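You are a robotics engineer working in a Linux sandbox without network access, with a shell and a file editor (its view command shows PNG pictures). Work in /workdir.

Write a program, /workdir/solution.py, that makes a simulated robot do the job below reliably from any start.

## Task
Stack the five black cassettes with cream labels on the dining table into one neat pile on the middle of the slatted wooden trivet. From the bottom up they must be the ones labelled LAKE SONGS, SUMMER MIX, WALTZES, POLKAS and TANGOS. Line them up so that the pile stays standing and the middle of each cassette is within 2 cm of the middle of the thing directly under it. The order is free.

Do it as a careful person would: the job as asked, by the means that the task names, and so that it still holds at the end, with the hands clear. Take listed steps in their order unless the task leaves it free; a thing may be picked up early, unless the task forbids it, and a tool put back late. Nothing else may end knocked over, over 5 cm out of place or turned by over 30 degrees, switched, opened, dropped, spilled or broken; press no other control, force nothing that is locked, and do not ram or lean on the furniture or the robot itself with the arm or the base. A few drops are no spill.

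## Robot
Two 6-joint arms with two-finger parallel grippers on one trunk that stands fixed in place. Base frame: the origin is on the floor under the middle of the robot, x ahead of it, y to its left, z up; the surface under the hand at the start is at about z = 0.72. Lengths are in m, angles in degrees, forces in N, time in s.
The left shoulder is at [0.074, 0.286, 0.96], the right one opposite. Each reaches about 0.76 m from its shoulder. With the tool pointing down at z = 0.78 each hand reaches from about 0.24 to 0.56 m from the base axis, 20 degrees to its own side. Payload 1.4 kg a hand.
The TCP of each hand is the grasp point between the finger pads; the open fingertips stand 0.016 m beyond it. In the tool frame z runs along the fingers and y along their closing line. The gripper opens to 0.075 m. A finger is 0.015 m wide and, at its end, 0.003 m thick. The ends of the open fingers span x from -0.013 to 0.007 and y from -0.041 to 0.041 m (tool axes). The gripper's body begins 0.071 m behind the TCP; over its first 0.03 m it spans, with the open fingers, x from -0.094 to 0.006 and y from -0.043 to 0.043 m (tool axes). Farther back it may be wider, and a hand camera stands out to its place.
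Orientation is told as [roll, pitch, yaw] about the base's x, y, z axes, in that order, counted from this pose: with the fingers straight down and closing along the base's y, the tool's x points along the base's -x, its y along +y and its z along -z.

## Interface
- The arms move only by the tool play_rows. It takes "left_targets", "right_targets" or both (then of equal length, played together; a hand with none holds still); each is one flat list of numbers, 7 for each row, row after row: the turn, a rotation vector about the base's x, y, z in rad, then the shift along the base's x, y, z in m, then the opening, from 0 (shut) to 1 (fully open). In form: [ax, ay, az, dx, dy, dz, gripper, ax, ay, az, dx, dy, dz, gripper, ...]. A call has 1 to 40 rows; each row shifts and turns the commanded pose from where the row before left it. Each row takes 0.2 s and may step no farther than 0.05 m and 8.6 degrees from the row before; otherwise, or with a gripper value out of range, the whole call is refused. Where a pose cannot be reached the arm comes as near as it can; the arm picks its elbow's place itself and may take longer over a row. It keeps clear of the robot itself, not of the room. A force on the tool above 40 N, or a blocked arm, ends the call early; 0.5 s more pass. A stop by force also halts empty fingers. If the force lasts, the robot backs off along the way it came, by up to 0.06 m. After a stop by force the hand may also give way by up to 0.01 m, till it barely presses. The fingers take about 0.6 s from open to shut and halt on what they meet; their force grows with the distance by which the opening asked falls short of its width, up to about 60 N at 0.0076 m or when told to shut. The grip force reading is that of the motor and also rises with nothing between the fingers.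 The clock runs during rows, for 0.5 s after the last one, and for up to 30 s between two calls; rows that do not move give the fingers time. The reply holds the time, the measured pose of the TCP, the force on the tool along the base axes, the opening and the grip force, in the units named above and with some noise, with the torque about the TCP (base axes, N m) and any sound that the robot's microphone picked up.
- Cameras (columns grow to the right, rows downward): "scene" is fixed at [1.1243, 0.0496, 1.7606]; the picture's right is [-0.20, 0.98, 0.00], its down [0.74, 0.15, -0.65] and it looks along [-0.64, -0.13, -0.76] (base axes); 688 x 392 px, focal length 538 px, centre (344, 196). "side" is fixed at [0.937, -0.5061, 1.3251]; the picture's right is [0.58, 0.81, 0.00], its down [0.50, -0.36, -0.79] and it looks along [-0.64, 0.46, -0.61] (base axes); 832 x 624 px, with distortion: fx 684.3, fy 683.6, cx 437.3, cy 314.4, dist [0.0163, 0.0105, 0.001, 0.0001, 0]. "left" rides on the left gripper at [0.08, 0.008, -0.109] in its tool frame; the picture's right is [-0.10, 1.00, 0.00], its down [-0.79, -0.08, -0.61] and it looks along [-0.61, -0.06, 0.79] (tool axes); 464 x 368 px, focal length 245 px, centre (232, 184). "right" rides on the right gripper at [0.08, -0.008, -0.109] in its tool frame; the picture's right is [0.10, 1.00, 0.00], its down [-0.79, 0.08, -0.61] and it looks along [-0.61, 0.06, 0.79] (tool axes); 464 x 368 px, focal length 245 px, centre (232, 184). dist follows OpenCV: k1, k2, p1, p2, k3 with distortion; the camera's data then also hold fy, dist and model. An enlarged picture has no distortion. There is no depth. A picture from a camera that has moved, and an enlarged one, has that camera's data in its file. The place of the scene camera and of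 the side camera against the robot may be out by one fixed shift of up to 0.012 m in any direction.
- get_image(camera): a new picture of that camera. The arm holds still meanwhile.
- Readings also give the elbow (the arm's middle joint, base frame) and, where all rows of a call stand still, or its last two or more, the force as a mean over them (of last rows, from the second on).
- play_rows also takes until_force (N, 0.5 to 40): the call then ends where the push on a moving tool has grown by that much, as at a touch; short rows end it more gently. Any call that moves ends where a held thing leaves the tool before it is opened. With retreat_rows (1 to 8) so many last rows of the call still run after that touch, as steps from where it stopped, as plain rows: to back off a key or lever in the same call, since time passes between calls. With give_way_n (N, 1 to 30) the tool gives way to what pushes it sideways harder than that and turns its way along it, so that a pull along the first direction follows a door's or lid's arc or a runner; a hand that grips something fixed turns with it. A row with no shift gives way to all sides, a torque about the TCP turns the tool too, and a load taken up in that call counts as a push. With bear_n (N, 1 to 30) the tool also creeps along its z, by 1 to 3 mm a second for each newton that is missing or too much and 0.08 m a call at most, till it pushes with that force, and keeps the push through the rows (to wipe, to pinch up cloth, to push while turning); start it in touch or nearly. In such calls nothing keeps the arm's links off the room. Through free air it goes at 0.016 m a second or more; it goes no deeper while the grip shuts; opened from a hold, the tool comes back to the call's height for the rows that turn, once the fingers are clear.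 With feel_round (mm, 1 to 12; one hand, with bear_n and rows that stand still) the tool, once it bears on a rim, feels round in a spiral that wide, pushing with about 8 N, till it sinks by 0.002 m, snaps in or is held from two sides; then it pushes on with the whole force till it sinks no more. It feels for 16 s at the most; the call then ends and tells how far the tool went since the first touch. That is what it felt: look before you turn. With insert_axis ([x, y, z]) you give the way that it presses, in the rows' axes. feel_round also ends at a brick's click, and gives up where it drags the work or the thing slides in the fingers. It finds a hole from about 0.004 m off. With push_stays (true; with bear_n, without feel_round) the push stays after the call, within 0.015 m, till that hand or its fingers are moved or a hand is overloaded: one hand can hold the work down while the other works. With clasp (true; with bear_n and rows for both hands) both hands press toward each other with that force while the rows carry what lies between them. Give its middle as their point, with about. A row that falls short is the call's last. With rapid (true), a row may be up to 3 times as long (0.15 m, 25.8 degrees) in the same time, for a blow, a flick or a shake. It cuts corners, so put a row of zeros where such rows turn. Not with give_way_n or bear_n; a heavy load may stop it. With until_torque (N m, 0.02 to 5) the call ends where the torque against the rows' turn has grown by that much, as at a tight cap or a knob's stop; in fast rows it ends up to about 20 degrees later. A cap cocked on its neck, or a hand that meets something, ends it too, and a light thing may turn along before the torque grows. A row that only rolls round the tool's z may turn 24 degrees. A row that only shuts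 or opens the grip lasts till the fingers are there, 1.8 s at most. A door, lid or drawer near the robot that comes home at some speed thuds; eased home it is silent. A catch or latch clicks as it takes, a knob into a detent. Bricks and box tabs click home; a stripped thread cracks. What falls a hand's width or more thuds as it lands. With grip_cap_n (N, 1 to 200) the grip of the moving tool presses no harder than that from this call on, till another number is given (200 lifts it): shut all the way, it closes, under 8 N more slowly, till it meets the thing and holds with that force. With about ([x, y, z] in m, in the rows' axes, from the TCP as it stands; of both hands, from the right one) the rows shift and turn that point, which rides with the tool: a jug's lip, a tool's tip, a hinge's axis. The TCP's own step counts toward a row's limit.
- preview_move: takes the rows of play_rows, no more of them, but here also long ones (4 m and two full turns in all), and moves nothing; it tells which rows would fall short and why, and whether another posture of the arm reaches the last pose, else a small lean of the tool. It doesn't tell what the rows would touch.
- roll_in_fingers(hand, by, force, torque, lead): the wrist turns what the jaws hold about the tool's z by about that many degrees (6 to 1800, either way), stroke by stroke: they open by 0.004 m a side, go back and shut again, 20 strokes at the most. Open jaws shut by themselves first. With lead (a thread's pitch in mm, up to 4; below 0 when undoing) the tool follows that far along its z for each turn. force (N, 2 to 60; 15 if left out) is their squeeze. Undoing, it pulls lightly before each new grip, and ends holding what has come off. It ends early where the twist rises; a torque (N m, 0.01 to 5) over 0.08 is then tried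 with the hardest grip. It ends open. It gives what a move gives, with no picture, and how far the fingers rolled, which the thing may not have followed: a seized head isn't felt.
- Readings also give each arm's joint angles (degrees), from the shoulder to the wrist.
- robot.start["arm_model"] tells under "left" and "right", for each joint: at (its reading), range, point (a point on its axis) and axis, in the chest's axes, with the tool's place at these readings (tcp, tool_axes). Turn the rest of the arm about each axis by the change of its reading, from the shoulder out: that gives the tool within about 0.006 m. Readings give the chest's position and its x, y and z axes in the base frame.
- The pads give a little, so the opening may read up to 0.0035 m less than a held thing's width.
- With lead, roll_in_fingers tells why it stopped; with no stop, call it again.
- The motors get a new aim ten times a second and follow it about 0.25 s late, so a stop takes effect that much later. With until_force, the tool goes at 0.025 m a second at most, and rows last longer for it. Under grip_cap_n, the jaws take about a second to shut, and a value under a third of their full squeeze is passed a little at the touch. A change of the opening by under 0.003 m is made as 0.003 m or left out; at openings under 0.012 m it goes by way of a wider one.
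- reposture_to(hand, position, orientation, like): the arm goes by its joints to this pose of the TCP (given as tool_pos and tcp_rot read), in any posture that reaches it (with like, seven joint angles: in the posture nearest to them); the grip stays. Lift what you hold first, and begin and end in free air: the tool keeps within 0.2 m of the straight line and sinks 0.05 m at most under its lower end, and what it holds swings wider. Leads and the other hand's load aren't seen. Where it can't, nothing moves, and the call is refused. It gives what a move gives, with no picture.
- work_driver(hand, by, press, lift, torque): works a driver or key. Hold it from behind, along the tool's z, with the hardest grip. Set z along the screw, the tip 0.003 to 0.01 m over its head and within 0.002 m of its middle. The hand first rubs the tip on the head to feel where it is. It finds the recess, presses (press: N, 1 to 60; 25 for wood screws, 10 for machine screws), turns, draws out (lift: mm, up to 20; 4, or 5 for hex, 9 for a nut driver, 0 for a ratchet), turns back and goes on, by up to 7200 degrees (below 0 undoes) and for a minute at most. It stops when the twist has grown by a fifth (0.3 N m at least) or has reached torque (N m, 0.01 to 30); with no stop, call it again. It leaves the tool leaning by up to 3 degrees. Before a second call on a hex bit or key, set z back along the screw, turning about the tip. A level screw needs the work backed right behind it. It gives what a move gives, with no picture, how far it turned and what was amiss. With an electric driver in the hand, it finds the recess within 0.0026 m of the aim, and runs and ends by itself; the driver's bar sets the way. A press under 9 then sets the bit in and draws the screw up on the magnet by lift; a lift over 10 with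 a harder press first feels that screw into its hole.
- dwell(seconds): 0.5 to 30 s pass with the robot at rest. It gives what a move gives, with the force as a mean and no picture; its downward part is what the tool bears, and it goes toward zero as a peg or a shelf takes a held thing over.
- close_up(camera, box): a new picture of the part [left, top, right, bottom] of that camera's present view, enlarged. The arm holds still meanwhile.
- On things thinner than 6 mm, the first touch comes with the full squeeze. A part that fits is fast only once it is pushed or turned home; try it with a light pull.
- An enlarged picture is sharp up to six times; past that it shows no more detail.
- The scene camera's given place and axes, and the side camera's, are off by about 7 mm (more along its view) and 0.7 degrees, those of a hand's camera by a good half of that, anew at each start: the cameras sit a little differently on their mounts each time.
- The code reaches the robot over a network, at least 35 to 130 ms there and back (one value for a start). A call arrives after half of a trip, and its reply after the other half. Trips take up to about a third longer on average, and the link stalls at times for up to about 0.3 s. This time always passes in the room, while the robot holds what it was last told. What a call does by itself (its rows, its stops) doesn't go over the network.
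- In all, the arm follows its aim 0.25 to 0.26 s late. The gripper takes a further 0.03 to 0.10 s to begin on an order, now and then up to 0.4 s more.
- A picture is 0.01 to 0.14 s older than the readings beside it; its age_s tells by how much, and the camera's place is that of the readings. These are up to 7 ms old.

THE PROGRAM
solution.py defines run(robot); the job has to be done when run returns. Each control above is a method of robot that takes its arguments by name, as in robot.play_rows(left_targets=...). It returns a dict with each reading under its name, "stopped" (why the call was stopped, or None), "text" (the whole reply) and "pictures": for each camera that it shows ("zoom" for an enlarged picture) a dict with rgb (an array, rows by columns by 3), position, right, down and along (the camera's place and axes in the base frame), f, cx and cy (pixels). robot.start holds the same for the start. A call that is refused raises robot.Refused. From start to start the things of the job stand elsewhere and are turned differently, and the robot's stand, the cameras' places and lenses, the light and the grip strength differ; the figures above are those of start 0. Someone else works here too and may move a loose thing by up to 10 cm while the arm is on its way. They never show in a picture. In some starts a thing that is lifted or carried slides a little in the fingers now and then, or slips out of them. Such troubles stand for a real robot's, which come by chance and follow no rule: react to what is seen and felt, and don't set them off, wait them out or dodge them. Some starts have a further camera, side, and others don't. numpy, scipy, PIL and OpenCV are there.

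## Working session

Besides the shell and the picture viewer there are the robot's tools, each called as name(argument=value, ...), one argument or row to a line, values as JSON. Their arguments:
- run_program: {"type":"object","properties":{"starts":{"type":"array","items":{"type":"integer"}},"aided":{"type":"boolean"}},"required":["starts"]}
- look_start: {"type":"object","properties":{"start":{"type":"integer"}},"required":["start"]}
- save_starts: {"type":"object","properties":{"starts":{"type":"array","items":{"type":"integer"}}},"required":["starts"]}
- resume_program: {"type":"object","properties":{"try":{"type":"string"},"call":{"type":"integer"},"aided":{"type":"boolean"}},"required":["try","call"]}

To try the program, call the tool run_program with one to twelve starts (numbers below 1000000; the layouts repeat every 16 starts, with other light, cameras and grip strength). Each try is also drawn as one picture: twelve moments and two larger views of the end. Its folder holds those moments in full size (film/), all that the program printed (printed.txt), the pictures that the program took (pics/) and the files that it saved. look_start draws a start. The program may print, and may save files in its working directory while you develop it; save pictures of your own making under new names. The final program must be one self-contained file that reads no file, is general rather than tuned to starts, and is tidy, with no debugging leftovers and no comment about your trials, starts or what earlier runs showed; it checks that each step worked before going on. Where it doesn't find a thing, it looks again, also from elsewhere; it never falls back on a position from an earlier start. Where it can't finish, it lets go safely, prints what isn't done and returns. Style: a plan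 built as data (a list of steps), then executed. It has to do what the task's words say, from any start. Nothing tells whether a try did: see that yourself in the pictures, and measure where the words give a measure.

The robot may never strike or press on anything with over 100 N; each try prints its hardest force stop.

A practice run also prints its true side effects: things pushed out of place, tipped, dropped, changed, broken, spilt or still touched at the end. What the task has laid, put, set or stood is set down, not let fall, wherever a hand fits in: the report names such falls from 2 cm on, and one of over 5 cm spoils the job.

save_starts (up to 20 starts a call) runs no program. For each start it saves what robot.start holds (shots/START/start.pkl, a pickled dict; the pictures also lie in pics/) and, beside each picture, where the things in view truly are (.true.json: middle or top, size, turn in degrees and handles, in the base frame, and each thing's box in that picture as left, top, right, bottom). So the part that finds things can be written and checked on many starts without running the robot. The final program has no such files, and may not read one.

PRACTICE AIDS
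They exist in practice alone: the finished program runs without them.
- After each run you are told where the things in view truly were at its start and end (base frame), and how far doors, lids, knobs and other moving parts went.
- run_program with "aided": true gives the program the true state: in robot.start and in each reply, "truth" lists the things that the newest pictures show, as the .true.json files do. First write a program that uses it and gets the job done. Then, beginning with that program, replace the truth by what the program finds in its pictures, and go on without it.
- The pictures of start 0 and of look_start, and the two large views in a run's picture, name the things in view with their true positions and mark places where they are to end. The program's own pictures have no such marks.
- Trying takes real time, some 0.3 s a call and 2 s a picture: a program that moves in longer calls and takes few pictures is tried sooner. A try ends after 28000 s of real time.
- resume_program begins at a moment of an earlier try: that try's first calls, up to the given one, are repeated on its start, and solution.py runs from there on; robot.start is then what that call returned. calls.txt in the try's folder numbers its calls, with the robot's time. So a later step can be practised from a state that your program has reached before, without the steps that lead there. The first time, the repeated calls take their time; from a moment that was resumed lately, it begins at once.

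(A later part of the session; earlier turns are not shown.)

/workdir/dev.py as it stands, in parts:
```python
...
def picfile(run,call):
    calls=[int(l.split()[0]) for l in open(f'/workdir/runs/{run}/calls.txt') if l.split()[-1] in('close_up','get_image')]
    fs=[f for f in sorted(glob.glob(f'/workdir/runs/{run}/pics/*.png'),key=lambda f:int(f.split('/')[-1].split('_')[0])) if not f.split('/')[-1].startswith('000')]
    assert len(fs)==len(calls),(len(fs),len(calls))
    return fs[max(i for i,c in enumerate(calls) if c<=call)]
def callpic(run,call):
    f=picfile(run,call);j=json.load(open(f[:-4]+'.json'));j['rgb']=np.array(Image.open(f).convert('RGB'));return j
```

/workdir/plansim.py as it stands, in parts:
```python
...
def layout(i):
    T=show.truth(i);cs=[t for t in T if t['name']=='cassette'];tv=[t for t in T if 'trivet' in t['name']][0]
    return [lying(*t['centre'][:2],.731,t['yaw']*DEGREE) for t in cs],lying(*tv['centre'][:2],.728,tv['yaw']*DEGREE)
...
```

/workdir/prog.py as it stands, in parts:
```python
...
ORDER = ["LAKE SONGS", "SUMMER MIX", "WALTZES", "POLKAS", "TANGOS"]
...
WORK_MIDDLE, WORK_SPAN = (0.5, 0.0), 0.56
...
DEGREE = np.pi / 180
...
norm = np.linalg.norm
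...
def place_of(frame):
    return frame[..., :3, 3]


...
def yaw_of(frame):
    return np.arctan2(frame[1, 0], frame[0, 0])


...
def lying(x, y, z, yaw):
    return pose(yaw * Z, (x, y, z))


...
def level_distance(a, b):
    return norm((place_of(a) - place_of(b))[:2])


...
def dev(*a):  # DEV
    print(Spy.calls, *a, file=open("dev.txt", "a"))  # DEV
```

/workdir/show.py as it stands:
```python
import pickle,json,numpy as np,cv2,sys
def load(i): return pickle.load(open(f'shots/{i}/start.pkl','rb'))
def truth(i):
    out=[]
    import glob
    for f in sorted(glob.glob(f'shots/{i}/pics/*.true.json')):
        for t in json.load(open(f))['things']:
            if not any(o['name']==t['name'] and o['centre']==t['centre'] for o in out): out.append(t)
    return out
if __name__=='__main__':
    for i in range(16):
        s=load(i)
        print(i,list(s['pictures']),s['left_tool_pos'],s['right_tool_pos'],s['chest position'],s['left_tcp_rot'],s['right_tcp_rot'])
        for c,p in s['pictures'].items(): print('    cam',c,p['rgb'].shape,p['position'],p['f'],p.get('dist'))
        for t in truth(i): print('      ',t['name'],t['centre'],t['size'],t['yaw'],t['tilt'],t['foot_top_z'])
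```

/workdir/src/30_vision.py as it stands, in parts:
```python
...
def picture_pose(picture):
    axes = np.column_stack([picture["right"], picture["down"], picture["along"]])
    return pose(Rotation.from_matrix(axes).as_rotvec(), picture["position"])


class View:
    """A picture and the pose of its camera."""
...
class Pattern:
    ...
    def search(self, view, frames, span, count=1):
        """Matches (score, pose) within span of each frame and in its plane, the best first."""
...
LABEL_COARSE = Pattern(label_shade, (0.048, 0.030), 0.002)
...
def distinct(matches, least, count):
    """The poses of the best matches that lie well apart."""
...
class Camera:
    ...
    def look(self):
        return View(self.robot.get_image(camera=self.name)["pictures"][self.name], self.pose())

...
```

run_program(
  starts=[1,2,4,7,9,10,11,12,13,15],
)

```text
start 1: the program ran to its end; ended at 447 s after 379 calls; force stops 0; side effects: none; picture: runs/020_start1/film.png
truly, at the start (base frame, m): cassette middle [0.468, 0.169, 0.725], turned -90.0 degrees; slatted trivet middle [0.535, 0.003, 0.724], turned -102.0 degrees; cassette middle [0.535, -0.197, 0.725], turned -90.0 degrees; cassette middle [0.386, 0.15, 0.725], turned -90.0 degrees; cassette middle [0.325, 0.028, 0.725], turned -90.0 degrees; cassette middle [0.349, -0.166, 0.725], turned -90.0 degrees
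truly, at the end (base frame, m): cassette middle [0.534, 0.004, 0.733], turned -3.0 degrees; slatted trivet middle [0.535, 0.003, 0.724], turned -102.0 degrees; cassette middle [0.533, 0.005, 0.744], turned 177.0 degrees; cassette middle [0.536, 0.004, 0.755], turned -2.0 degrees; cassette middle [0.54, 0.005, 0.766], turned -6.0 degrees; cassette middle [0.54, -0.001, 0.777], turned -1.0 degrees
put: test drop
put: test drop
put: the left arm was stopped: stopped in row 17 (left hand): the held thing left the tool; the commanded pose is now the measured one
put: test drop
put: test drop
All five cassettes are stacked.

start 2: the program ran to its end; ended at 382 s after 326 calls; force stops 0; side effects: none; picture: runs/020_start2/film.png
truly, at the start (base frame, m): cassette middle [0.48, 0.241, 0.725], turned -90.0 degrees; slatted trivet middle [0.525, 0.025, 0.724], turned 63.0 degrees; cassette middle [0.476, -0.301, 0.725], turned -90.0 degrees; cassette middle [0.277, 0.091, 0.725], turned -90.0 degrees; cassette middle [0.353, -0.042, 0.725], turned -90.0 degrees; cassette middle [0.387, -0.168, 0.725], turned -90.0 degrees
truly, at the end (base frame, m): cassette middle [0.526, 0.025, 0.733], turned 5.0 degrees; slatted trivet middle [0.525, 0.025, 0.724], turned 63.0 degrees; cassette middle [0.529, 0.028, 0.744], turned -175.0 degrees; cassette middle [0.529, 0.027, 0.755], turned 5.0 degrees; cassette middle [0.53, 0.026, 0.766], turned 4.0 degrees; cassette middle [0.531, 0.026, 0.777], turned -176.0 degrees
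put: test drop
put: test drop
put: test drop
All five cassettes are stacked.

start 4: the program ran to its end; ended at 478 s after 425 calls; force stops 1, the hardest at 40 N; side effects: none; picture: runs/020_start4/film.png
truly, at the start (base frame, m): cassette middle [0.546, 0.268, 0.725], turned -90.0 degrees; slatted trivet middle [0.67, -0.052, 0.724], turned -137.0 degrees; cassette middle [0.542, -0.27, 0.725], turned -90.0 degrees; cassette middle [0.378, 0.098, 0.725], turned -90.0 degrees; cassette middle [0.477, -0.023, 0.725], turned -90.0 degrees; cassette middle [0.402, -0.201, 0.725], turned -90.0 degrees
truly, at the end (base frame, m): cassette middle [0.674, -0.051, 0.733], turned 18.0 degrees; slatted trivet middle [0.67, -0.052, 0.724], turned -137.0 degrees; cassette middle [0.599, -0.106, 0.737], turned -172.0 degrees; cassette middle [0.349, 0.115, 0.725], turned -63.0 degrees; cassette middle [0.462, -0.01, 0.725], turned -84.0 degrees; cassette middle [0.402, -0.201, 0.725], turned -90.0 degrees
take: LAKE SONGS is not where it was
put: test drop
take: the left arm did not get to its place
clear_hands: the left arm did not get to its place
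take: the left arm did not get to its place
clear_hands: the left arm was stopped: stopped in row 19 (left hand): the force on the tool passed its limit at 40 N (the readings are from after the stop); the commanded pose is now the measured one
take: the left arm did not get to its place
clear_hands: the left arm did not get to its place
take: the left arm did not get to its place
clear_hands: the left arm did not get to its place
Not stacked: SUMMER MIX, WALTZES, POLKAS, TANGOS

start 7: the program ran to its end; ended at 519 s after 424 calls; force stops 0; side effects: none; picture: runs/020_start7/film.png
truly, at the start (base frame, m): cassette middle [0.583, 0.26, 0.725], turned -90.0 degrees; slatted trivet middle [0.682, 0.013, 0.724], turned 144.0 degrees; cassette middle [0.613, -0.299, 0.725], turned -90.0 degrees; cassette middle [0.482, 0.097, 0.725], turned -90.0 degrees; cassette middle [0.392, -0.065, 0.725], turned -90.0 degrees; cassette middle [0.421, -0.268, 0.725], turned -90.0 degrees
truly, at the end (base frame, m): cassette middle [0.68, 0.012, 0.733], turned -25.0 degrees; slatted trivet middle [0.682, 0.013, 0.724], turned 144.0 degrees; cassette middle [0.684, 0.011, 0.744], turned -26.0 degrees; cassette middle [0.691, 0.014, 0.755], turned -32.0 degrees; cassette middle [0.688, 0.012, 0.766], turned -31.0 degrees; cassette middle [0.685, 0.01, 0.777], turned -31.0 degrees
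drag: LAKE SONGS is not where it was
put: the right arm was stopped: stopped in row 6 (right hand): the held thing left the tool; the commanded pose is now the measured one
put: the left arm was stopped: stopped in row 5 (left hand): the held thing left the tool; the commanded pose is now the measured one
put: test drop
put: test drop
All five cassettes are stacked.

start 9: the program ran to its end; ended at 466 s after 424 calls; force stops 0; side effects: none; picture: runs/020_start9/film.png
truly, at the start (base frame, m): cassette middle [0.565, 0.215, 0.725], turned -90.0 degrees; slatted trivet middle [0.573, -0.042, 0.724], turned 86.0 degrees; cassette middle [0.468, -0.323, 0.725], turned -90.0 degrees; cassette middle [0.322, 0.162, 0.725], turned -90.0 degrees; cassette middle [0.425, 0.045, 0.725], turned -90.0 degrees; cassette middle [0.343, -0.229, 0.725], turned -90.0 degrees
truly, at the end (base frame, m): cassette middle [0.578, -0.043, 0.733], turned 0.0 degrees; slatted trivet middle [0.573, -0.037, 0.724], turned 85.0 degrees; cassette middle [0.579, -0.045, 0.744], turned 0.0 degrees; cassette middle [0.583, -0.045, 0.755], turned 180.0 degrees; cassette middle [0.583, -0.04, 0.766], turned 178.0 degrees; cassette middle [0.582, -0.04, 0.777], turned 178.0 degrees
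put: test drop
put: test drop
take: WALTZES is not where it was
put: test drop
put: test drop
put: test drop
All five cassettes are stacked.

start 10: the program ran to its end; ended at 399 s after 352 calls; force stops 0; side effects: none; picture: runs/020_start10/film.png
truly, at the start (base frame, m): cassette middle [0.531, 0.243, 0.725], turned -90.0 degrees; slatted trivet middle [0.59, -0.068, 0.724], turned -159.0 degrees; cassette middle [0.447, -0.328, 0.725], turned -90.0 degrees; cassette middle [0.404, 0.224, 0.725], turned -90.0 degrees; cassette middle [0.297, -0.087, 0.725], turned -90.0 degrees; cassette middle [0.303, -0.252, 0.725], turned -90.0 degrees
truly, at the end (base frame, m): cassette middle [0.59, -0.068, 0.733], turned -10.0 degrees; slatted trivet middle [0.59, -0.068, 0.724], turned -159.0 degrees; cassette middle [0.593, -0.07, 0.744], turned -9.0 degrees; cassette middle [0.594, -0.067, 0.755], turned 172.0 degrees; cassette middle [0.594, -0.066, 0.766], turned 171.0 degrees; cassette middle [0.592, -0.068, 0.777], turned 171.0 degrees
put: test drop
take: SUMMER MIX is not where it was
put: test drop
put: test drop
All five cassettes are stacked.

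start 11: the program ran to its end; ended at 418 s after 329 calls; force stops 0; side effects: none; picture: runs/020_start11/film.png
truly, at the start (base frame, m): cassette middle [0.49, 0.254, 0.725], turned -90.0 degrees; slatted trivet middle [0.595, -0.01, 0.724], turned -157.0 degrees; cassette middle [0.554, -0.275, 0.725], turned -90.0 degrees; cassette middle [0.356, 0.143, 0.725], turned -90.0 degrees; cassette middle [0.42, -0.113, 0.725], turned -90.0 degrees; cassette middle [0.466, -0.253, 0.725], turned -90.0 degrees
truly, at the end (base frame, m): cassette middle [0.598, -0.013, 0.733], turned 5.0 degrees; slatted trivet middle [0.595, -0.01, 0.724], turned -157.0 degrees; cassette middle [0.597, -0.011, 0.744], turned -173.0 degrees; cassette middle [0.599, -0.009, 0.755], turned -173.0 degrees; cassette middle [0.599, -0.009, 0.766], turned -173.0 degrees; cassette middle [0.601, -0.009, 0.777], turned -173.0 degrees
put: test drop
put: the right arm was stopped: stopped in row 8 (right hand): the held thing left the tool; the commanded pose is now the measured one
put: test drop
All five cassettes are stacked.

start 12: the program ran to its end; ended at 171 s after 160 calls; force stops 0; side effects: none; picture: runs/020_start12/film.png
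truly, at the start (base frame, m): cassette middle [0.605, 0.268, 0.725], turned -90.0 degrees; slatted trivet middle [0.66, 0.016, 0.724], turned 32.0 degrees; cassette middle [0.544, -0.21, 0.725], turned -90.0 degrees; cassette middle [0.399, 0.235, 0.725], turned -90.0 degrees; cassette middle [0.37, 0.054, 0.725], turned -90.0 degrees; cassette middle [0.39, -0.084, 0.725], turned -90.0 degrees
truly, at the end (base frame, m): cassette middle [0.617, 0.363, 0.725], turned -90.0 degrees; slatted trivet middle [0.66, 0.016, 0.724], turned 32.0 degrees; cassette middle [0.544, -0.21, 0.725], turned -90.0 degrees; cassette middle [0.399, 0.235, 0.725], turned -90.0 degrees; cassette middle [0.37, 0.054, 0.725], turned -90.0 degrees; cassette middle [0.39, -0.084, 0.725], turned -90.0 degrees
drag: LAKE SONGS is not where it was
take: LAKE SONGS needs another grip
take: LAKE SONGS needs another grip
take: LAKE SONGS needs another grip
take: LAKE SONGS needs another grip
take: LAKE SONGS needs another grip
take: LAKE SONGS needs another grip
take: LAKE SONGS needs another grip
take: LAKE SONGS needs another grip
take: LAKE SONGS needs another grip
Not stacked: LAKE SONGS, SUMMER MIX, WALTZES, POLKAS, TANGOS

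start 13: the program ran to its end; ended at 468 s after 394 calls; force stops 0; side effects: none; picture: runs/020_start13/film.png
truly, at the start (base frame, m): cassette middle [0.55, 0.324, 0.725], turned -90.0 degrees; slatted trivet middle [0.593, -0.013, 0.724], turned -163.0 degrees; cassette middle [0.615, -0.34, 0.725], turned -90.0 degrees; cassette middle [0.423, 0.146, 0.725], turned -90.0 degrees; cassette middle [0.393, -0.017, 0.725], turned -90.0 degrees; cassette middle [0.403, -0.139, 0.725], turned -90.0 degrees
truly, at the end (base frame, m): cassette middle [0.593, -0.013, 0.733], turned -175.0 degrees; slatted trivet middle [0.593, -0.013, 0.724], turned -163.0 degrees; cassette middle [0.594, -0.013, 0.744], turned 6.0 degrees; cassette middle [0.597, -0.012, 0.755], turned -173.0 degrees; cassette middle [0.598, -0.01, 0.766], turned -173.0 degrees; cassette middle [0.598, -0.011, 0.777], turned -173.0 degrees
put: test drop
take: POLKAS is not where it was
put: test drop
put: test drop
All five cassettes are stacked.

start 15: the program ran to its end; ended at 447 s after 379 calls; force stops 0; side effects: none; picture: runs/020_start15/film.png
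truly, at the start (base frame, m): cassette middle [0.544, 0.32, 0.725], turned -90.0 degrees; slatted trivet middle [0.593, -0.115, 0.724], turned -26.0 degrees; cassette middle [0.511, -0.294, 0.725], turned -90.0 degrees; cassette middle [0.409, 0.136, 0.725], turned -90.0 degrees; cassette middle [0.328, -0.012, 0.725], turned -90.0 degrees; cassette middle [0.399, -0.137, 0.725], turned -90.0 degrees
truly, at the end (base frame, m): cassette middle [0.598, -0.113, 0.733], turned 155.0 degrees; slatted trivet middle [0.593, -0.115, 0.724], turned -26.0 degrees; cassette middle [0.601, -0.112, 0.744], turned -25.0 degrees; cassette middle [0.602, -0.113, 0.755], turned 156.0 degrees; cassette middle [0.6, -0.111, 0.766], turned 156.0 degrees; cassette middle [0.6, -0.114, 0.777], turned 156.0 degrees
put: test drop
put: test drop
put: test drop
All five cassettes are stacked.
```

```bash
cd /workdir && cp prog.py solution.py; grep -v -E "settle|feel" runs/020_start4/dev.txt | cut -c1-230 | sed -n '/TESTDROP/,$p' | head -50; echo; grep -v -E "settle|feel" runs/020_start12/dev.txt | cut -c1-260 | head -50
```

```text
196 TESTDROP SUMMER MIX [-49.9 -41.4  39.2]mm [  -1.4   -0.1 -158. ]deg
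197 SETBACK put test drop 
199       reset [-1.3  1.1  0.1]mm [-0.1 -0.2  0.2]deg -> [-1.4  1.  -0.2]mm [-0.1 -0.1  0.2]deg
200    trivet scene 0.33 0.3 0.0151
254       reset [-1.3  0.1 -0.8]mm [-0.2  0.1  0.2]deg -> [-0.9 -0.1 -0.6]mm [-0.2  0.1  0.1]deg
254    placed LAKE SONGS [ 4.6  1.3 11. ]mm [  0.    0.  -24.8]deg
254    way SUMMER MIX None 11.41 ['drag'] heading 20 inward 0.0048
254    approach SUMMER MIX right lean 44 [-60.2   0.    7. ]
258    guide SUMMER MIX 2.0 [ 2.1 -1.6  3.7]mm [ 0.3 -0.1 -0.2]deg False
263    guide SUMMER MIX 0.88 [-0.3 -1.5 -0.7]mm [-0.3 -0.5 -0.3]deg False
270    down [ 0.3 -0.3 -1.1]mm [-0.2 -0.1 -0.1]deg
274       reset [ 0.1 -0.9 -1.7]mm [0.2 0.  0.2]deg -> [ 0.2  0.4 -1.7]mm [0.3 0.1 0.2]deg
276    trivet scene 0.34 0.31 0.015
307       reset [ 0.2  0.6 -0.7]mm [-0.   0.3  0.1]deg -> [ 0.   0.7 -0.7]mm [-0.   0.3  0.1]deg
307    way SUMMER MIX None inf ['take', 'put'] heading 20 inward 0.0048
307    approach SUMMER MIX left lean 16 [9.2 0.  8.4]
308    FORCE 22.7
309    FORCE 25.1
309 SETBACK take the left arm did not get to its place 
310 SETBACK clear_hands the left arm did not get to its place 
312       reset [-0.7  0.6  0.2]mm [-0.3 -0.4  0. ]deg -> [-0.3  0.2  0.3]mm [-0.2 -0.3 -0.1]deg
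313    trivet scene 0.34 0.31 0.015
344       reset [-1.2 -1.5 -0.8]mm [-0.1  0.3  0.1]deg -> [-1.2 -1.4 -0.8]mm [-0.1  0.3  0.1]deg
344    placed LAKE SONGS [ 4.6  1.3 11. ]mm [  0.    0.  -24.8]deg
344    way SUMMER MIX None inf ['take', 'put'] heading 20 inward 0.0048
344    approach SUMMER MIX left lean 16 [9.2 0.  8.4]
346    FORCE 14.2
347    FORCE 19.7
347 SETBACK take the left arm did not get to its place 
348    STOPPED stopped in row 19 (left hand): the force on the tool passed its limit at 40 N (the readings are from after the stop); the commanded pose is now the measured one ['t: 395.2', "left joints allow a turn about the tool'
348 SETBACK clear_hands the left arm was stopped: stopped in row 19 (left hand): the force on the tool passed its limit at 40 N (the readings are from after the stop); the commanded pose is now the measured one 
350       reset [ 4.7 -3.2 -0.6]mm [ 0.8  0.1 -0.4]deg -> [ 0.9 -0.1 -0.7]mm [0.2 0.  0.2]deg
351    trivet scene 0.34 0.31 0.015
382       reset [-0.6 -0.3 -2.7]mm [-0.1  0.2  0.2]deg -> [-0.6 -0.2 -2.6]mm [-0.1  0.2  0.2]deg
382    placed LAKE SONGS [ 4.6  1.3 11. ]mm [  0.    0.  -24.8]deg
382    way SUMMER MIX None inf ['take', 'put'] heading 20 inward 0.0048
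382    approach SUMMER MIX left lean 16 [9.2 0.  8.4]
383    FORCE 22.4
384    FORCE 30.6
384 SETBACK take the left arm did not get to its place 
385 SETBACK clear_hands the left arm did not get to its place 
387       reset [1.4 0.2 0.9]mm [-0.2 -0.6 -0.6]deg -> [1.4 0.  0.7]mm [-0.2 -0.6 -0.3]deg
388    trivet scene 0.34 0.31 0.015
419       reset [ 0.5 -0.5 -1.6]mm [0.  0.  0.1]deg -> [ 0.4 -0.6 -1.7]mm [0.  0.  0.2]deg
419    placed LAKE SONGS [ 4.6  1.3 11. ]mm [  0.    0.  -24.8]deg
419    way SUMMER MIX None inf ['take', 'put'] heading 20 inward 0.0048
419    approach SUMMER MIX left lean 16 [9.2 0.  8.4]
421    FORCE 16.1
422    FORCE 19.9
422 SETBACK take the left arm did not get to its place 

2       reset [-0.7  0.9 -0.1]mm [-0.1  0.  -0.1]deg -> [-0.2  0.6 -0.2]mm [-0.1  0.  -0.1]deg
4       reset [-1.7 -0.2 -0.9]mm [-0.1  0.3  0. ]deg -> [-1.8  0.1 -0.9]mm [-0.   0.3  0. ]deg
15    trivet scene 0.87 0.87 0.001
20    fingers left [ 0.1 -4.3  5.7] -0.09 misfit 0.003 0.005
23    guide POLKAS 2.0 [  7.9 -17.7   7.3]mm [-0.1 -5.6 -3.4]deg True
26    guide WALTZES 2.0 [-1.5  2.  -2. ]mm [0.5 0.2 0.1]deg True
28    guide LAKE SONGS 2.0 [1.5 0.3 0.9]mm [ 0.  -0.1  0. ]deg True
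30       reset [-0.2 -0.7 -1. ]mm [-0.1 -0.   0. ]deg -> [-0.2 -0.7 -1. ]mm [-0.1 -0.   0. ]deg
35    fingers right [2.9 4.2 2.4] -0.48 misfit 0.004 0.008
38    guide SUMMER MIX 2.0 [2.  7.2 0.2]mm [-0.5 -1.4  1.2]deg True
41    guide POLKAS 2.0 [-1.1  2.8  3.2]mm [ 0.9  0.1 -0. ]deg True
44    guide TANGOS 2.0 [ 2.8 -0.6 -2.5]mm [-0.2  0.1 -0.2]deg True
46       reset [-0.8  0.9 -0.4]mm [ 0.1 -0.1  0.2]deg -> [-0.8  0.9 -0.4]mm [0.1 0.  0.2]deg
46    way LAKE SONGS None 7.8 ['drag'] heading 0 inward 0.004
46    approach LAKE SONGS left lean 36 [ 0.  42.5  7.9]
49    guide LAKE SONGS 2.0 [-0.2  0.2  0.4]mm [ 0.1 -0.1  0.1]deg True
54 SETBACK drag LAKE SONGS is not where it was 
56       reset [-0.6 -0.7 -1.7]mm [-0.1  0.1 -0.2]deg -> [-0.9 -0.7 -1.5]mm [-0.1  0.2 -0.1]deg
58    trivet scene 0.87 0.87 0.001
75    way LAKE SONGS None inf ['take', 'put'] heading 0 inward 0.004
75    approach LAKE SONGS left lean 16 [9.2 0.  8.4]
78    guide LAKE SONGS 0.81 [-0.2 -1.5 -3.7]mm [ 0.7  0.1 -0.3]deg True
78 SETBACK take LAKE SONGS needs another grip 
80       reset [ 0.1 -0.6 -0.5]mm [ 0.  -0.  -0.1]deg -> [ 0.1 -0.6 -0.5]mm [ 0.  -0.  -0.1]deg
81    trivet scene 0.87 0.87 0.001
86    way LAKE SONGS None inf ['take', 'put'] heading 0 inward 0.004
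86    approach LAKE SONGS left lean 16 [9.2 0.  8.4]
88    guide LAKE SONGS 0.81 [0.3 0.7 0.5]mm [0.5 0.2 0. ]deg True
88 SETBACK take LAKE SONGS needs another grip 
90       reset [-0.3  0.  -0.4]mm [ 0.2  0.1 -0.2]deg -> [-0.2 -0.1 -0.4]mm [ 0.3  0.1 -0.2]deg
91    trivet scene 0.87 0.87 0.001
96    way LAKE SONGS None inf ['take', 'put'] heading 0 inward 0.004
96    approach LAKE SONGS left lean 16 [9.2 0.  8.4]
98    guide LAKE SONGS 0.8 [-0.2 -0.6 -0.6]mm [ 0.5  0.3 -0.1]deg True
98 SETBACK take LAKE SONGS needs another grip 
100       reset [0.4 0.1 0.1]mm [0.1 0.2 0. ]deg -> [0.4 0.1 0.1]mm [0.1 0.2 0. ]deg
101    trivet scene 0.87 0.87 0.001
106    way LAKE SONGS None inf ['take', 'put'] heading 0 inward 0.004
106    approach LAKE SONGS left lean 16 [9.2 0.  8.4]
108    guide LAKE SONGS 0.78 [-0.6 -0.3 -0.2]mm [ 0.4  0.1 -0.1]deg True
108 SETBACK take LAKE SONGS needs another grip 
110       reset [ 0.6  0.4 -0.4]mm [-0.1  0.1 -0.1]deg -> [ 0.6  0.3 -0.4]mm [-0.1  0.1 -0.1]deg
111    trivet scene 0.87 0.87 0.001
116    way LAKE SONGS None inf ['take', 'put'] heading 0 inward 0.004
116    approach LAKE SONGS left lean 16 [9.2 0.  8.4]
118    guide LAKE SONGS 0.79 [0.2 0.1 0.5]mm [ 0.3  0.2 -0.1]deg True
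118 SETBACK take LAKE SONGS needs another grip 
120       reset [-1.4 -0.8 -0.3]mm [ 0.1 -0.1 -0.3]deg -> [-1.4 -1.  -0.4]mm [ 0.1 -0.1 -0.3]deg
121    trivet scene 0.87 0.87 0.001
126    way LAKE SONGS None inf ['take', 'put'] heading 0 inward 0.004
```

View /workdir/runs/020_start4/film.png

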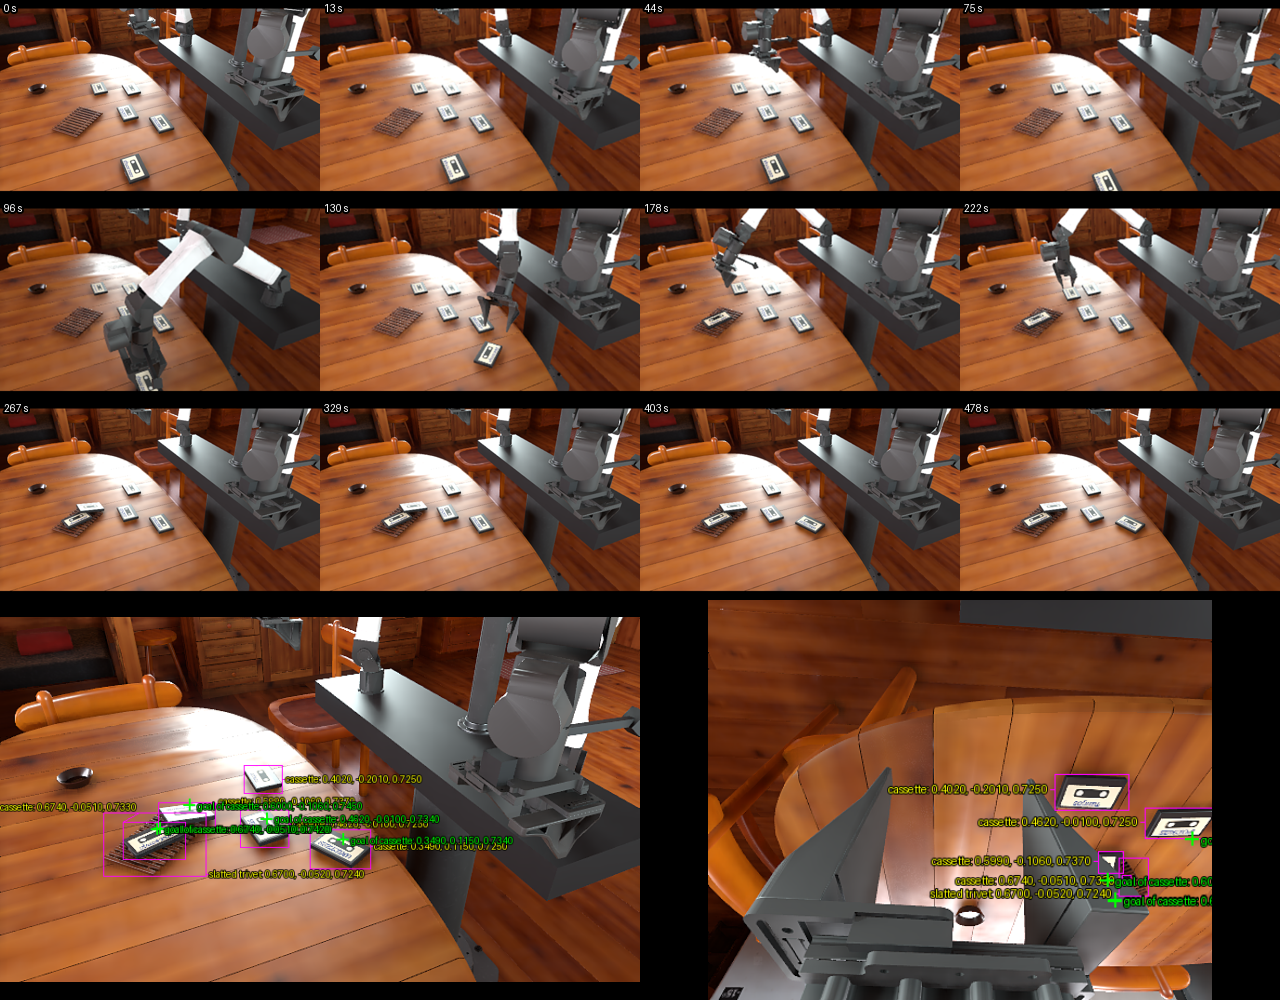

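```bash
cd /workdir && cat > t19.py <<'E'
from plansim import *
import re
for d in sorted(glob.glob('runs/0*/dev.txt')):
    run=d.split('/')[1];i=int(run.split('start')[1]);cs,tv=layout(i%16)
    for l in open(d):
        m=re.match(r'(\d+) SETBACK (take|drag) (.*) is not where',l)
        if not m:continue
        n=int(m.group(1));t=m.group(3)
        g=[int(x.split()[0]) for x in open(f'runs/{run}/calls.txt') if x.split()[-1]=='get_image' and n<int(x.split()[0])<n+14]
        if not g:print(run,t,'-');continue
        p=callpic(run,g[0]);v=View(p,picture_pose(p))
        fr=[lying(*WORK_MIDDLE,.731,y*DEGREE) for y in range(0,360,10)]
        c=distinct(LABEL_COARSE.search(v,fr,WORK_SPAN,count=5),.5,6);o=cs[ORDER.index(t)]
        others=[x for x in cs if x is not o]+[tv]
        c=[x for x in c if min(level_distance(x,y) for y in others)>.05 and level_distance(x,o)<.16]
        sh=np.array([.074,.286*np.sign(o[1,3])])
        for x in c[:1]:print(run.ljust(12),t.ljust(11),place_of(o)[:2]*1e3,'->',(place_of(x)[:2]*1e3).round(),'move',(place_of(x)-place_of(o))[:2].round(3)*1e3,'yaw',round(yaw_of(x)/DEGREE),'r base %.3f -> %.3f'%(norm(o[:2,3]),norm(x[:2,3])),'r sh %.3f -> %.3f'%(norm(o[:2,3]-sh),norm(x[:2,3]-sh)))
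E
python3 t19.py
```

```text
010_start1   SUMMER MIX  [ 535. -197.] -> [ 532. -290.] move [ -3. -93.] yaw -90 r base 0.570 -> 0.606 r sh 0.470 -> 0.458
015_start4   LAKE SONGS  [546. 268.] -> [476. 272.] move [-70.   4.] yaw -90 r base 0.608 -> 0.548 r sh 0.472 -> 0.402
018_start3   WALTZES     [311. 169.] -> [372. 102.] move [ 61. -67.] yaw -90 r base 0.354 -> 0.386 r sh 0.264 -> 0.350
018_start6   SUMMER MIX  [ 491. -257.] -> [ 464. -336.] move [-27. -79.] yaw -90 r base 0.554 -> 0.573 r sh 0.418 -> 0.393
018_start8   SUMMER MIX  [ 478. -334.] -> [ 546. -348.] move [ 68. -14.] yaw -90 r base 0.583 -> 0.647 r sh 0.407 -> 0.476
019_start14  WALTZES     [359. 148.] -> [342. 236.] move [-17.  88.] yaw -90 r base 0.388 -> 0.416 r sh 0.317 -> 0.273
019_start2   SUMMER MIX  [ 476. -301.] -> [ 402. -302.] move [-74.  -1.] yaw -90 r base 0.563 -> 0.503 r sh 0.402 -> 0.328
019_start5   SUMMER MIX  [ 551. -260.] -> [ 530. -354.] move [-21. -94.] yaw -90 r base 0.609 -> 0.637 r sh 0.478 -> 0.461
019_start8   SUMMER MIX  [ 478. -334.] -> [ 390. -386.] move [-88. -52.] yaw -90 r base 0.583 -> 0.549 r sh 0.407 -> 0.331
020_start10  SUMMER MIX  [ 447. -328.] -> [ 498. -298.] move [51. 30.] yaw -90 r base 0.554 -> 0.580 r sh 0.375 -> 0.424
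020_start12  LAKE SONGS  [605. 268.] -> [618. 366.] move [13. 98.] yaw -90 r base 0.662 -> 0.718 r sh 0.531 -> 0.550
020_start13  POLKAS      [393. -17.] -> [346. -30.] move [-47. -13.] yaw -90 r base 0.393 -> 0.347 r sh 0.417 -> 0.374
020_start4   LAKE SONGS  [546. 268.] -> [536. 344.] move [-10.  76.] yaw -90 r base 0.608 -> 0.637 r sh 0.472 -> 0.466
020_start7   LAKE SONGS  [583. 260.] -> [562. 182.] move [-21. -78.] yaw -90 r base 0.638 -> 0.591 r sh 0.510 -> 0.499
020_start9   WALTZES     [322. 162.] -> [390. 206.] move [68. 44.] yaw -90 r base 0.360 -> 0.441 r sh 0.277 -> 0.326
```

```bash
cd /workdir && ls && wc -l src/* && cat src/10_head.py src/50_plan.py
```

```text
__pycache__
build.sh
dev.py
dev.txt
ed.py
exp.py
keep
keep_016.py
kin.py
mc.py
meas.pkl
mont.py
nearD.pkl
o1.txt
o2.txt
pics
plansim.py
prog.py
reach.py
rect.py
rep.sh
runs
shots
show.py
solution.py
src
start0
t1.py
t10.py
t11.py
t12.py
t13.py
t14.py
t15.py
t16.py
t17.py
t18.py
t19.py
t2.py
t3.py
t4.py
t5.py
t6.py
t7.py
t8.py
t9.py
test_drop.py
test_noside.py
texts.pkl
vis0.py
vis1.py
   32 src/10_head.py
   92 src/15_lettering.py
   92 src/20_geometry.py
  313 src/30_vision.py
  261 src/40_arm.py
  266 src/50_plan.py
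  374 src/60_job.py
   20 src/90_dev.py
 1450 total
"""Stack five labelled cassettes on the middle of a slatted trivet.

The fixed cameras find the trivet and the cassettes and read their titles. A hand camera
guides each grip and measures how the cassette sits in the fingers; what it sees also
calibrates its arm. The job is a list of steps, which is drawn up anew after any setback.
Lengths are in metres, angles in radians, poses are 4 x 4 matrices.
"""
import contextlib
import itertools
from collections import deque, namedtuple
from operator import attrgetter

import cv2
import numpy as np
from scipy.optimize import least_squares
from scipy.spatial.transform import Rotation

ORDER = ["LAKE SONGS", "SUMMER MIX", "WALTZES", "POLKAS", "TANGOS"]
TABLE_Z = 0.72
WORK_MIDDLE, WORK_SPAN = (0.5, 0.0), 0.56

# A thing's frame lies in the middle of its top face; a cassette's x runs along its title.
CASSETTE = np.array([0.100, 0.064, 0.011])
LABEL_HALF, LABEL_Y = (0.0445, 0.02225), 0.004
WINDOW_HALF, WINDOW_Y, WINDOW_ROUND = (0.02845, 0.00855), -0.00265, 0.0042
HUB_X, HUB_RADIUS = 0.020, 0.0059
TITLE_Y = 0.017
TRIVET = np.array([0.164, 0.120, 0.008])
SLAT_PITCH, SLAT_GAP, SLAT_DEPTH = 0.0142, 0.0064, 0.0025
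ROD_Y, ROD_WIDTH = 0.040, 0.005

# The titles as they stand on the labels, one character for each square millimetre.


# ---------------------------------------------------------------------------- planning

def cassette_body(frame=np.eye(4)):
    """Spheres of no size that outline the underside of a cassette with this pose."""
    points = grid(np.linspace(-0.5, 0.5, 11), np.linspace(-0.5, 0.5, 7)).reshape(-1, 3)
    return np.column_stack([apply(frame, (points - Z) * CASSETTE), np.zeros(len(points))])


def grip_pose(heading, lean, back, height=0.002):
    """The tool's pose in a cassette's frame.

    It leans toward the heading, with the fingertips so far before the cassette's middle and so
    high over its underside.
    """
    tool = turned(Y, -lean) @ FINGERS_DOWN
    ends = apply(tool, FINGER_OUTLINE)
    shift = (-back - ends[0, 0], 0, height - CASSETTE[2] - ends[:, 2].min())
    return turned(Z, heading) @ shifted(shift) @ tool


def all_grips():
    """The ways to hold a cassette by its long sides, and how awkward each is."""
    options = np.array(list(itertools.product(
        (0, np.pi), np.arange(-16, 49, 4) * DEGREE, (0, 0.012, 0.024, 0.035), (0.002, 0.0045))))
    _, lean, back, height = options.T
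    costs = ((lean - 12 * DEGREE) / (30 * DEGREE)) ** 2 + (back / 0.035) ** 2 + 300 * height
    return np.array([grip_pose(*option) for option in options]), costs


GRIPS, GRIP_COSTS = all_grips()
CASSETTE_BODY = cassette_body()
BOTH_WAYS = turned(Z, np.array([0, np.pi]))
TABLE_BOX = shifted(TABLE_Z * Z), np.array([10, 10, 0])
HOOK_GAP = 0.01
Step = namedtuple("Step", "action arguments", defaults=[()])
Grasp = namedtuple("Grasp", "arm grip opening")
Way = namedtuple("Way", "cost steps")
NO_WAY = Way(np.inf, [])
cost_of = attrgetter("cost")


def strain(arm, tools):
    """What it costs to work at these poses: much near the arm's limits, infinite well beyond them."""
    leeway = np.minimum(arm.leeway(tools), arm.leeway(raised(tools, 0.03)))
    intrusion = np.maximum(0.005 - trunk_room(tools), 0)
    costs = 3 * np.maximum(1 - leeway / (22 * DEGREE), 0) ** 2 + 6 * (leeway < 0) + 300 * intrusion
    return np.where((leeway > -JOINT_GIVE / 2) & (intrusion < 0.05), costs, np.inf)


def crowding(room):
    return np.where(room > 0.002, 3 * np.maximum(1 - room / 0.012, 0) ** 2, np.inf)


class Table:
    """What is known of the things on the table."""

    def __init__(self):
        self.trivet = None
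        self.cassettes = {}
        self.stacked = 0
        self.outline = None

    def boxes(self, without=None):
        boxes = [(frame, CASSETTE) for title, frame in self.cassettes.items() if title != without]
        return boxes + [(self.trivet, TRIVET)] * (self.trivet is not None)

    def gaps(self, frames, body, without):
        """For each box, how far each sphere of a body at these poses is beside it and over it."""
        centres, radii = apply(frames, body[:, :3]), body[:, 3]
        for frame, size in [TABLE_BOX] + self.boxes(without):
            local = apply(inverse(frame), centres)
            yield (np.abs(local[..., :2]) - size[:2] / 2).max(-1) - radii, local[..., 2] - radii

    def room(self, frames, body, without=None, sink=-0.0005):
        """How far a body at these poses stays beside all that it doesn't pass over."""
        return np.min([np.where(over < -sink, beside, 1).min(-1)
                       for beside, over in self.gaps(frames, body, without)], axis=0)

    def headroom(self, frames, body, without=None):
        """How much a body at these poses must be lifted to pass well over everything."""
        table, *things = self.gaps(frames, body, without)
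        needs = [np.where(beside < 0.025, 0.015 - over, 0).max(-1) for beside, over in things]
        return np.max([0.032 - table[1].min(-1)] + needs, axis=0).clip(0)

    def at_rest(self, seen, eye, title):
        """A sighted pose, made exact if it is that of a cassette lying flat on something."""
        tops = [TABLE_Z] + [frame[2, 3] for frame, size in self.boxes(title)
                            if (np.abs(place_of(inverse(frame) @ seen)) < size / 2)[:2].all()]
        height = CASSETTE[2] + min(tops, key=lambda top: abs(seen[2, 3] - CASSETTE[2] - top))
        flat = abs(seen[2, 3] - height) < 0.006 and tilt_of(seen) < 3 * DEGREE
        return laid_flat(seen, eye, height) if flat else seen

    def lying_on(self, frame, without=()):
        """The uppermost cassette that covers a part of a cassette's place, if any does."""
        covers = []
        for title, other in self.cassettes.items():
            local = apply(inverse(frame) @ other, CASSETTE_BODY[:, :3])
            inside = (np.abs(local[:, :2]) < CASSETTE[:2] / 2 - 0.002).all(1)
            if title not in without and (inside & (local[:, 2] > -0.005)).any():
                covers.append((other[2, 3], title))
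        return max(covers)[1] if covers else None

    def move_trivet(self, found):
        """Note the trivet's new pose; the pile on it goes along."""
        if self.stacked:
            found = lying(*place_of(found), yaw_of(self.trivet) + yaw_between(self.trivet, found))
            for title in ORDER[:self.stacked]:
                self.cassettes[title] = found @ inverse(self.trivet) @ self.cassettes[title]
        self.trivet = found

    def under(self, level):
        return self.cassettes[ORDER[level - 1]] if level else self.trivet

    def in_place(self, level):
        """Whether this level's cassette lies flat and square on the middle of the pile."""
        frame, below = self.cassettes[ORDER[level]], self.under(level)
        return (abs(frame[2, 3] - below[2, 3] - CASSETTE[2]) < 0.004 and tilt_of(frame) < 3 * DEGREE
                and level_distance(frame, below) < (0.008 if level else 0.014)
                and level_distance(frame, self.trivet) < 0.018
                and (level == 0 or abs(yaw_between(below, frame)) < 6 * DEGREE))

    def mark_outline(self):
        """Note the table top that may be used: among the things, and before them up to the nearest."""
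        corners = np.vstack([apply(frame, grid((-0.5, 0.5), (-0.5, 0.5)).reshape(-1, 3) * size)
                             for frame, size in self.boxes()])[:, :2]
        near = np.minimum(corners, (corners[:, 0].min(), np.inf))
        self.outline = cv2.convexHull(np.float32(np.vstack([corners, near])))

    def on_table(self, frame, margin):
        return cv2.pointPolygonTest(self.outline, tuple(frame[:2, 3]), True) > margin


class Planner:
    """Chooses the pile's heading, the grips, and the detours that make a grip possible."""

    def __init__(self, table, arms):
        self.table, self.arms = table, arms
        self.failed = []

    def tried(self, title, arm, tools):
        """What it costs to take up poses like those that have failed with this cassette."""
        return sum(2 * (norm(difference(tool, tools) * (1, 1, 1, 9, 9, 9), axis=-1) < 0.2)
                   for other, side, tool in self.failed if (other, side) == (title, arm.side))

    def work_costs(self, arm, tools, title, body=OPEN_TOOL):
        costs = strain(arm, tools)
        possible = costs < np.inf
        costs[possible] += crowding(self.table.room(tools[possible], body, title))
        return costs

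    def pick_costs(self, title, frame):
        """For each arm and each grip, the cost of taking a cassette from this pose."""
        return np.array([GRIP_COSTS + self.work_costs(arm, frame @ GRIPS, title)
                         + self.tried(title, arm, frame @ GRIPS) for arm in self.arms])

    def place_costs(self, title, goal):
        """For each arm and each grip, the cost of laying a cassette on the goal, either way round."""
        if goal is None:
            return 0
        tools = raised(goal, 0.002) @ BOTH_WAYS[:, None] @ GRIPS
        return np.array([self.work_costs(arm, tools, title).min(0) for arm in self.arms])

    def cheapest(self, costs):
        arm, grip = np.unravel_index(costs.argmin(), costs.shape)
        return Grasp(self.arms[arm], GRIPS[grip], 1.0), costs.min()

    def pile_goal(self, level):
        """The pose that this level's cassette is to have."""
        table, below = self.table, self.table.under(level)
        height = below[2, 3] + CASSETTE[2]
        if level:
            middle = (below + table.under(1))[:2, 3] / 2
            return lying(*middle, height, yaw_of(below))

        def cost(option):
            inward, goal = option
            tools = np.array([raised(goal, rise) @ GRIPS for rise in (0, 4 * CASSETTE[2])])
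            costs = [np.min(GRIP_COSTS + strain(arm, tools).max(0)) for arm in self.arms]
            return 2 * min(costs) + min(max(costs), 7) + (inward / 0.005) ** 2

        x, y = table.trivet[:2, 3]
        options = [(inward, lying(x - inward, y, height, yaw * DEGREE))
                   for inward in (0, 0.004, 0.008) for yaw in range(-90, 90, 5)]
        return min(options, key=cost)[1]

    def free_spots(self, title, near):
        """Bare places with room all round and away from the cassette that is due, the nearest first."""
        table, offsets = self.table, np.arange(-WORK_SPAN, WORK_SPAN, 0.03)
        due = ORDER[min(table.stacked, len(ORDER) - 1)]
        places = [lying(*place[:2], TABLE_Z + CASSETTE[2], 0)
                  for place in grid(offsets, offsets).reshape(-1, 3) + (*WORK_MIDDLE, 0)]
        places = [place for place in places if table.on_table(place, 0.04)
                  and (title == due or level_distance(place, table.cassettes[due]) > 0.2)]
        places.sort(key=lambda place: level_distance(place, near))
        spots = (np.reshape(places, (-1, 1, 4, 4)) @ turned(Z, np.arange(4) * np.pi / 4)).reshape(-1, 4, 4)
        return spots[table.room(raised(spots, 0.002), CASSETTE_BODY, title) > 0.018]

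    def direct(self, title, goal):
        """Take the cassette and lay it on the goal."""
        frame = self.table.cassettes[title]
        grasp, cost = self.cheapest(self.pick_costs(title, frame) + self.place_costs(title, goal))
        return Way(cost, [Step("take", (title, grasp)), Step("put", (goal,))])

    def relay(self, title, goal):
        """Lay the cassette on a free spot, from where it can be taken to the goal, if there is one."""
        frame, best = self.table.cassettes[title], NO_WAY
        picks, places = self.pick_costs(title, frame), self.place_costs(title, goal)
        least = picks.min() + np.min(places) + 2
        for spot in self.free_spots(title, frame):
            carry = 2 + 8 * level_distance(frame, spot)
            if least + carry - 2 >= best.cost:
                break
            grasp, cost = self.cheapest(picks + self.place_costs(title, spot))
            if cost < best.cost:
                cost += carry + np.min(self.pick_costs(title, spot) + places)
            if cost < best.cost:
                best = Way(cost, [Step("take", (title, grasp)), Step("put", (spot,))])
        return best

    def pull(self, title, goal):
        """Hook the fingertips behind an edge and draw the cassette to where it can be gripped."""
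        table, frame, best = self.table, self.table.cassettes[title], NO_WAY
        places = self.place_costs(title, goal)
        for quarter, length in itertools.product(range(4), (0.03, 0.05, 0.075, 0.105, 0.14)):
            heading, opening = quarter * np.pi / 2, (0.55, 0.9)[quarter % 2]
            stroke = -length * (frame @ turned(Z, heading))[:3, 0] * (1, 1, 0)
            way = shifted(np.linspace(0, 1, 8)[:, None] * stroke) @ frame
            if (not table.on_table(way[-1], 0.01)
                    or table.room(way[1:], CASSETTE_BODY, title, sink=0.004).min() < -0.001):
                continue
            onward = 1 + 15 * length + np.min(self.pick_costs(title, way[-1]) + places)
            for arm, lean in itertools.product(self.arms, np.arange(12, 45, 8) * DEGREE):
                beyond = CASSETTE[quarter % 2] / 2 + HOOK_GAP + 0.008 * np.tan(lean)
                hook = grip_pose(heading, lean, -beyond, 0.003)
                cost = (onward + lean**2 + self.tried(title, arm, frame @ hook)
                        + self.work_costs(arm, way @ hook, title, tool_body(opening)).max())
                if cost < best.cost:
                    best = Way(cost, [Step("drag", (title, Grasp(arm, hook, opening), stroke))])
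        return best

    def way(self, title, goal=None, depth=2):
        """The best next move toward having a cassette on the goal, or without one on a free spot."""
        best = NO_WAY if goal is None else self.direct(title, goal)
        for detour, worth in ((self.pull, 4), (self.relay, 7)) if goal is not None else ((self.relay, 0),):
            if best.cost > worth:
                best = min(best, detour(title, goal), key=cost_of)
        if best.cost > 12 and self.pick_costs(title, self.table.cassettes[title]).min() > 5:
            nearer = self.pull(title, None)
            blocker = depth and nearer.cost > 8 and self.blocker(title)
            nearer = self.way(blocker, depth=depth - 1) if blocker else nearer
            best = min(best, Way(nearer.cost + 6, nearer.steps), key=cost_of)
        return best

    def blocker(self, title):
        """The nearest loose cassette without which this one is easily gripped or pulled, if any."""
        cassettes = self.table.cassettes
        loose = [other for other in ORDER[self.table.stacked:] if other != title]
        for other in sorted(loose, key=lambda other: distance(cassettes[other], cassettes[title])):
            frame = cassettes.pop(other)
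            cost = min(self.pick_costs(title, cassettes[title]).min(), self.pull(title, None).cost)
            cassettes[other] = frame
            if cost < 8:
                return other
        return None
```

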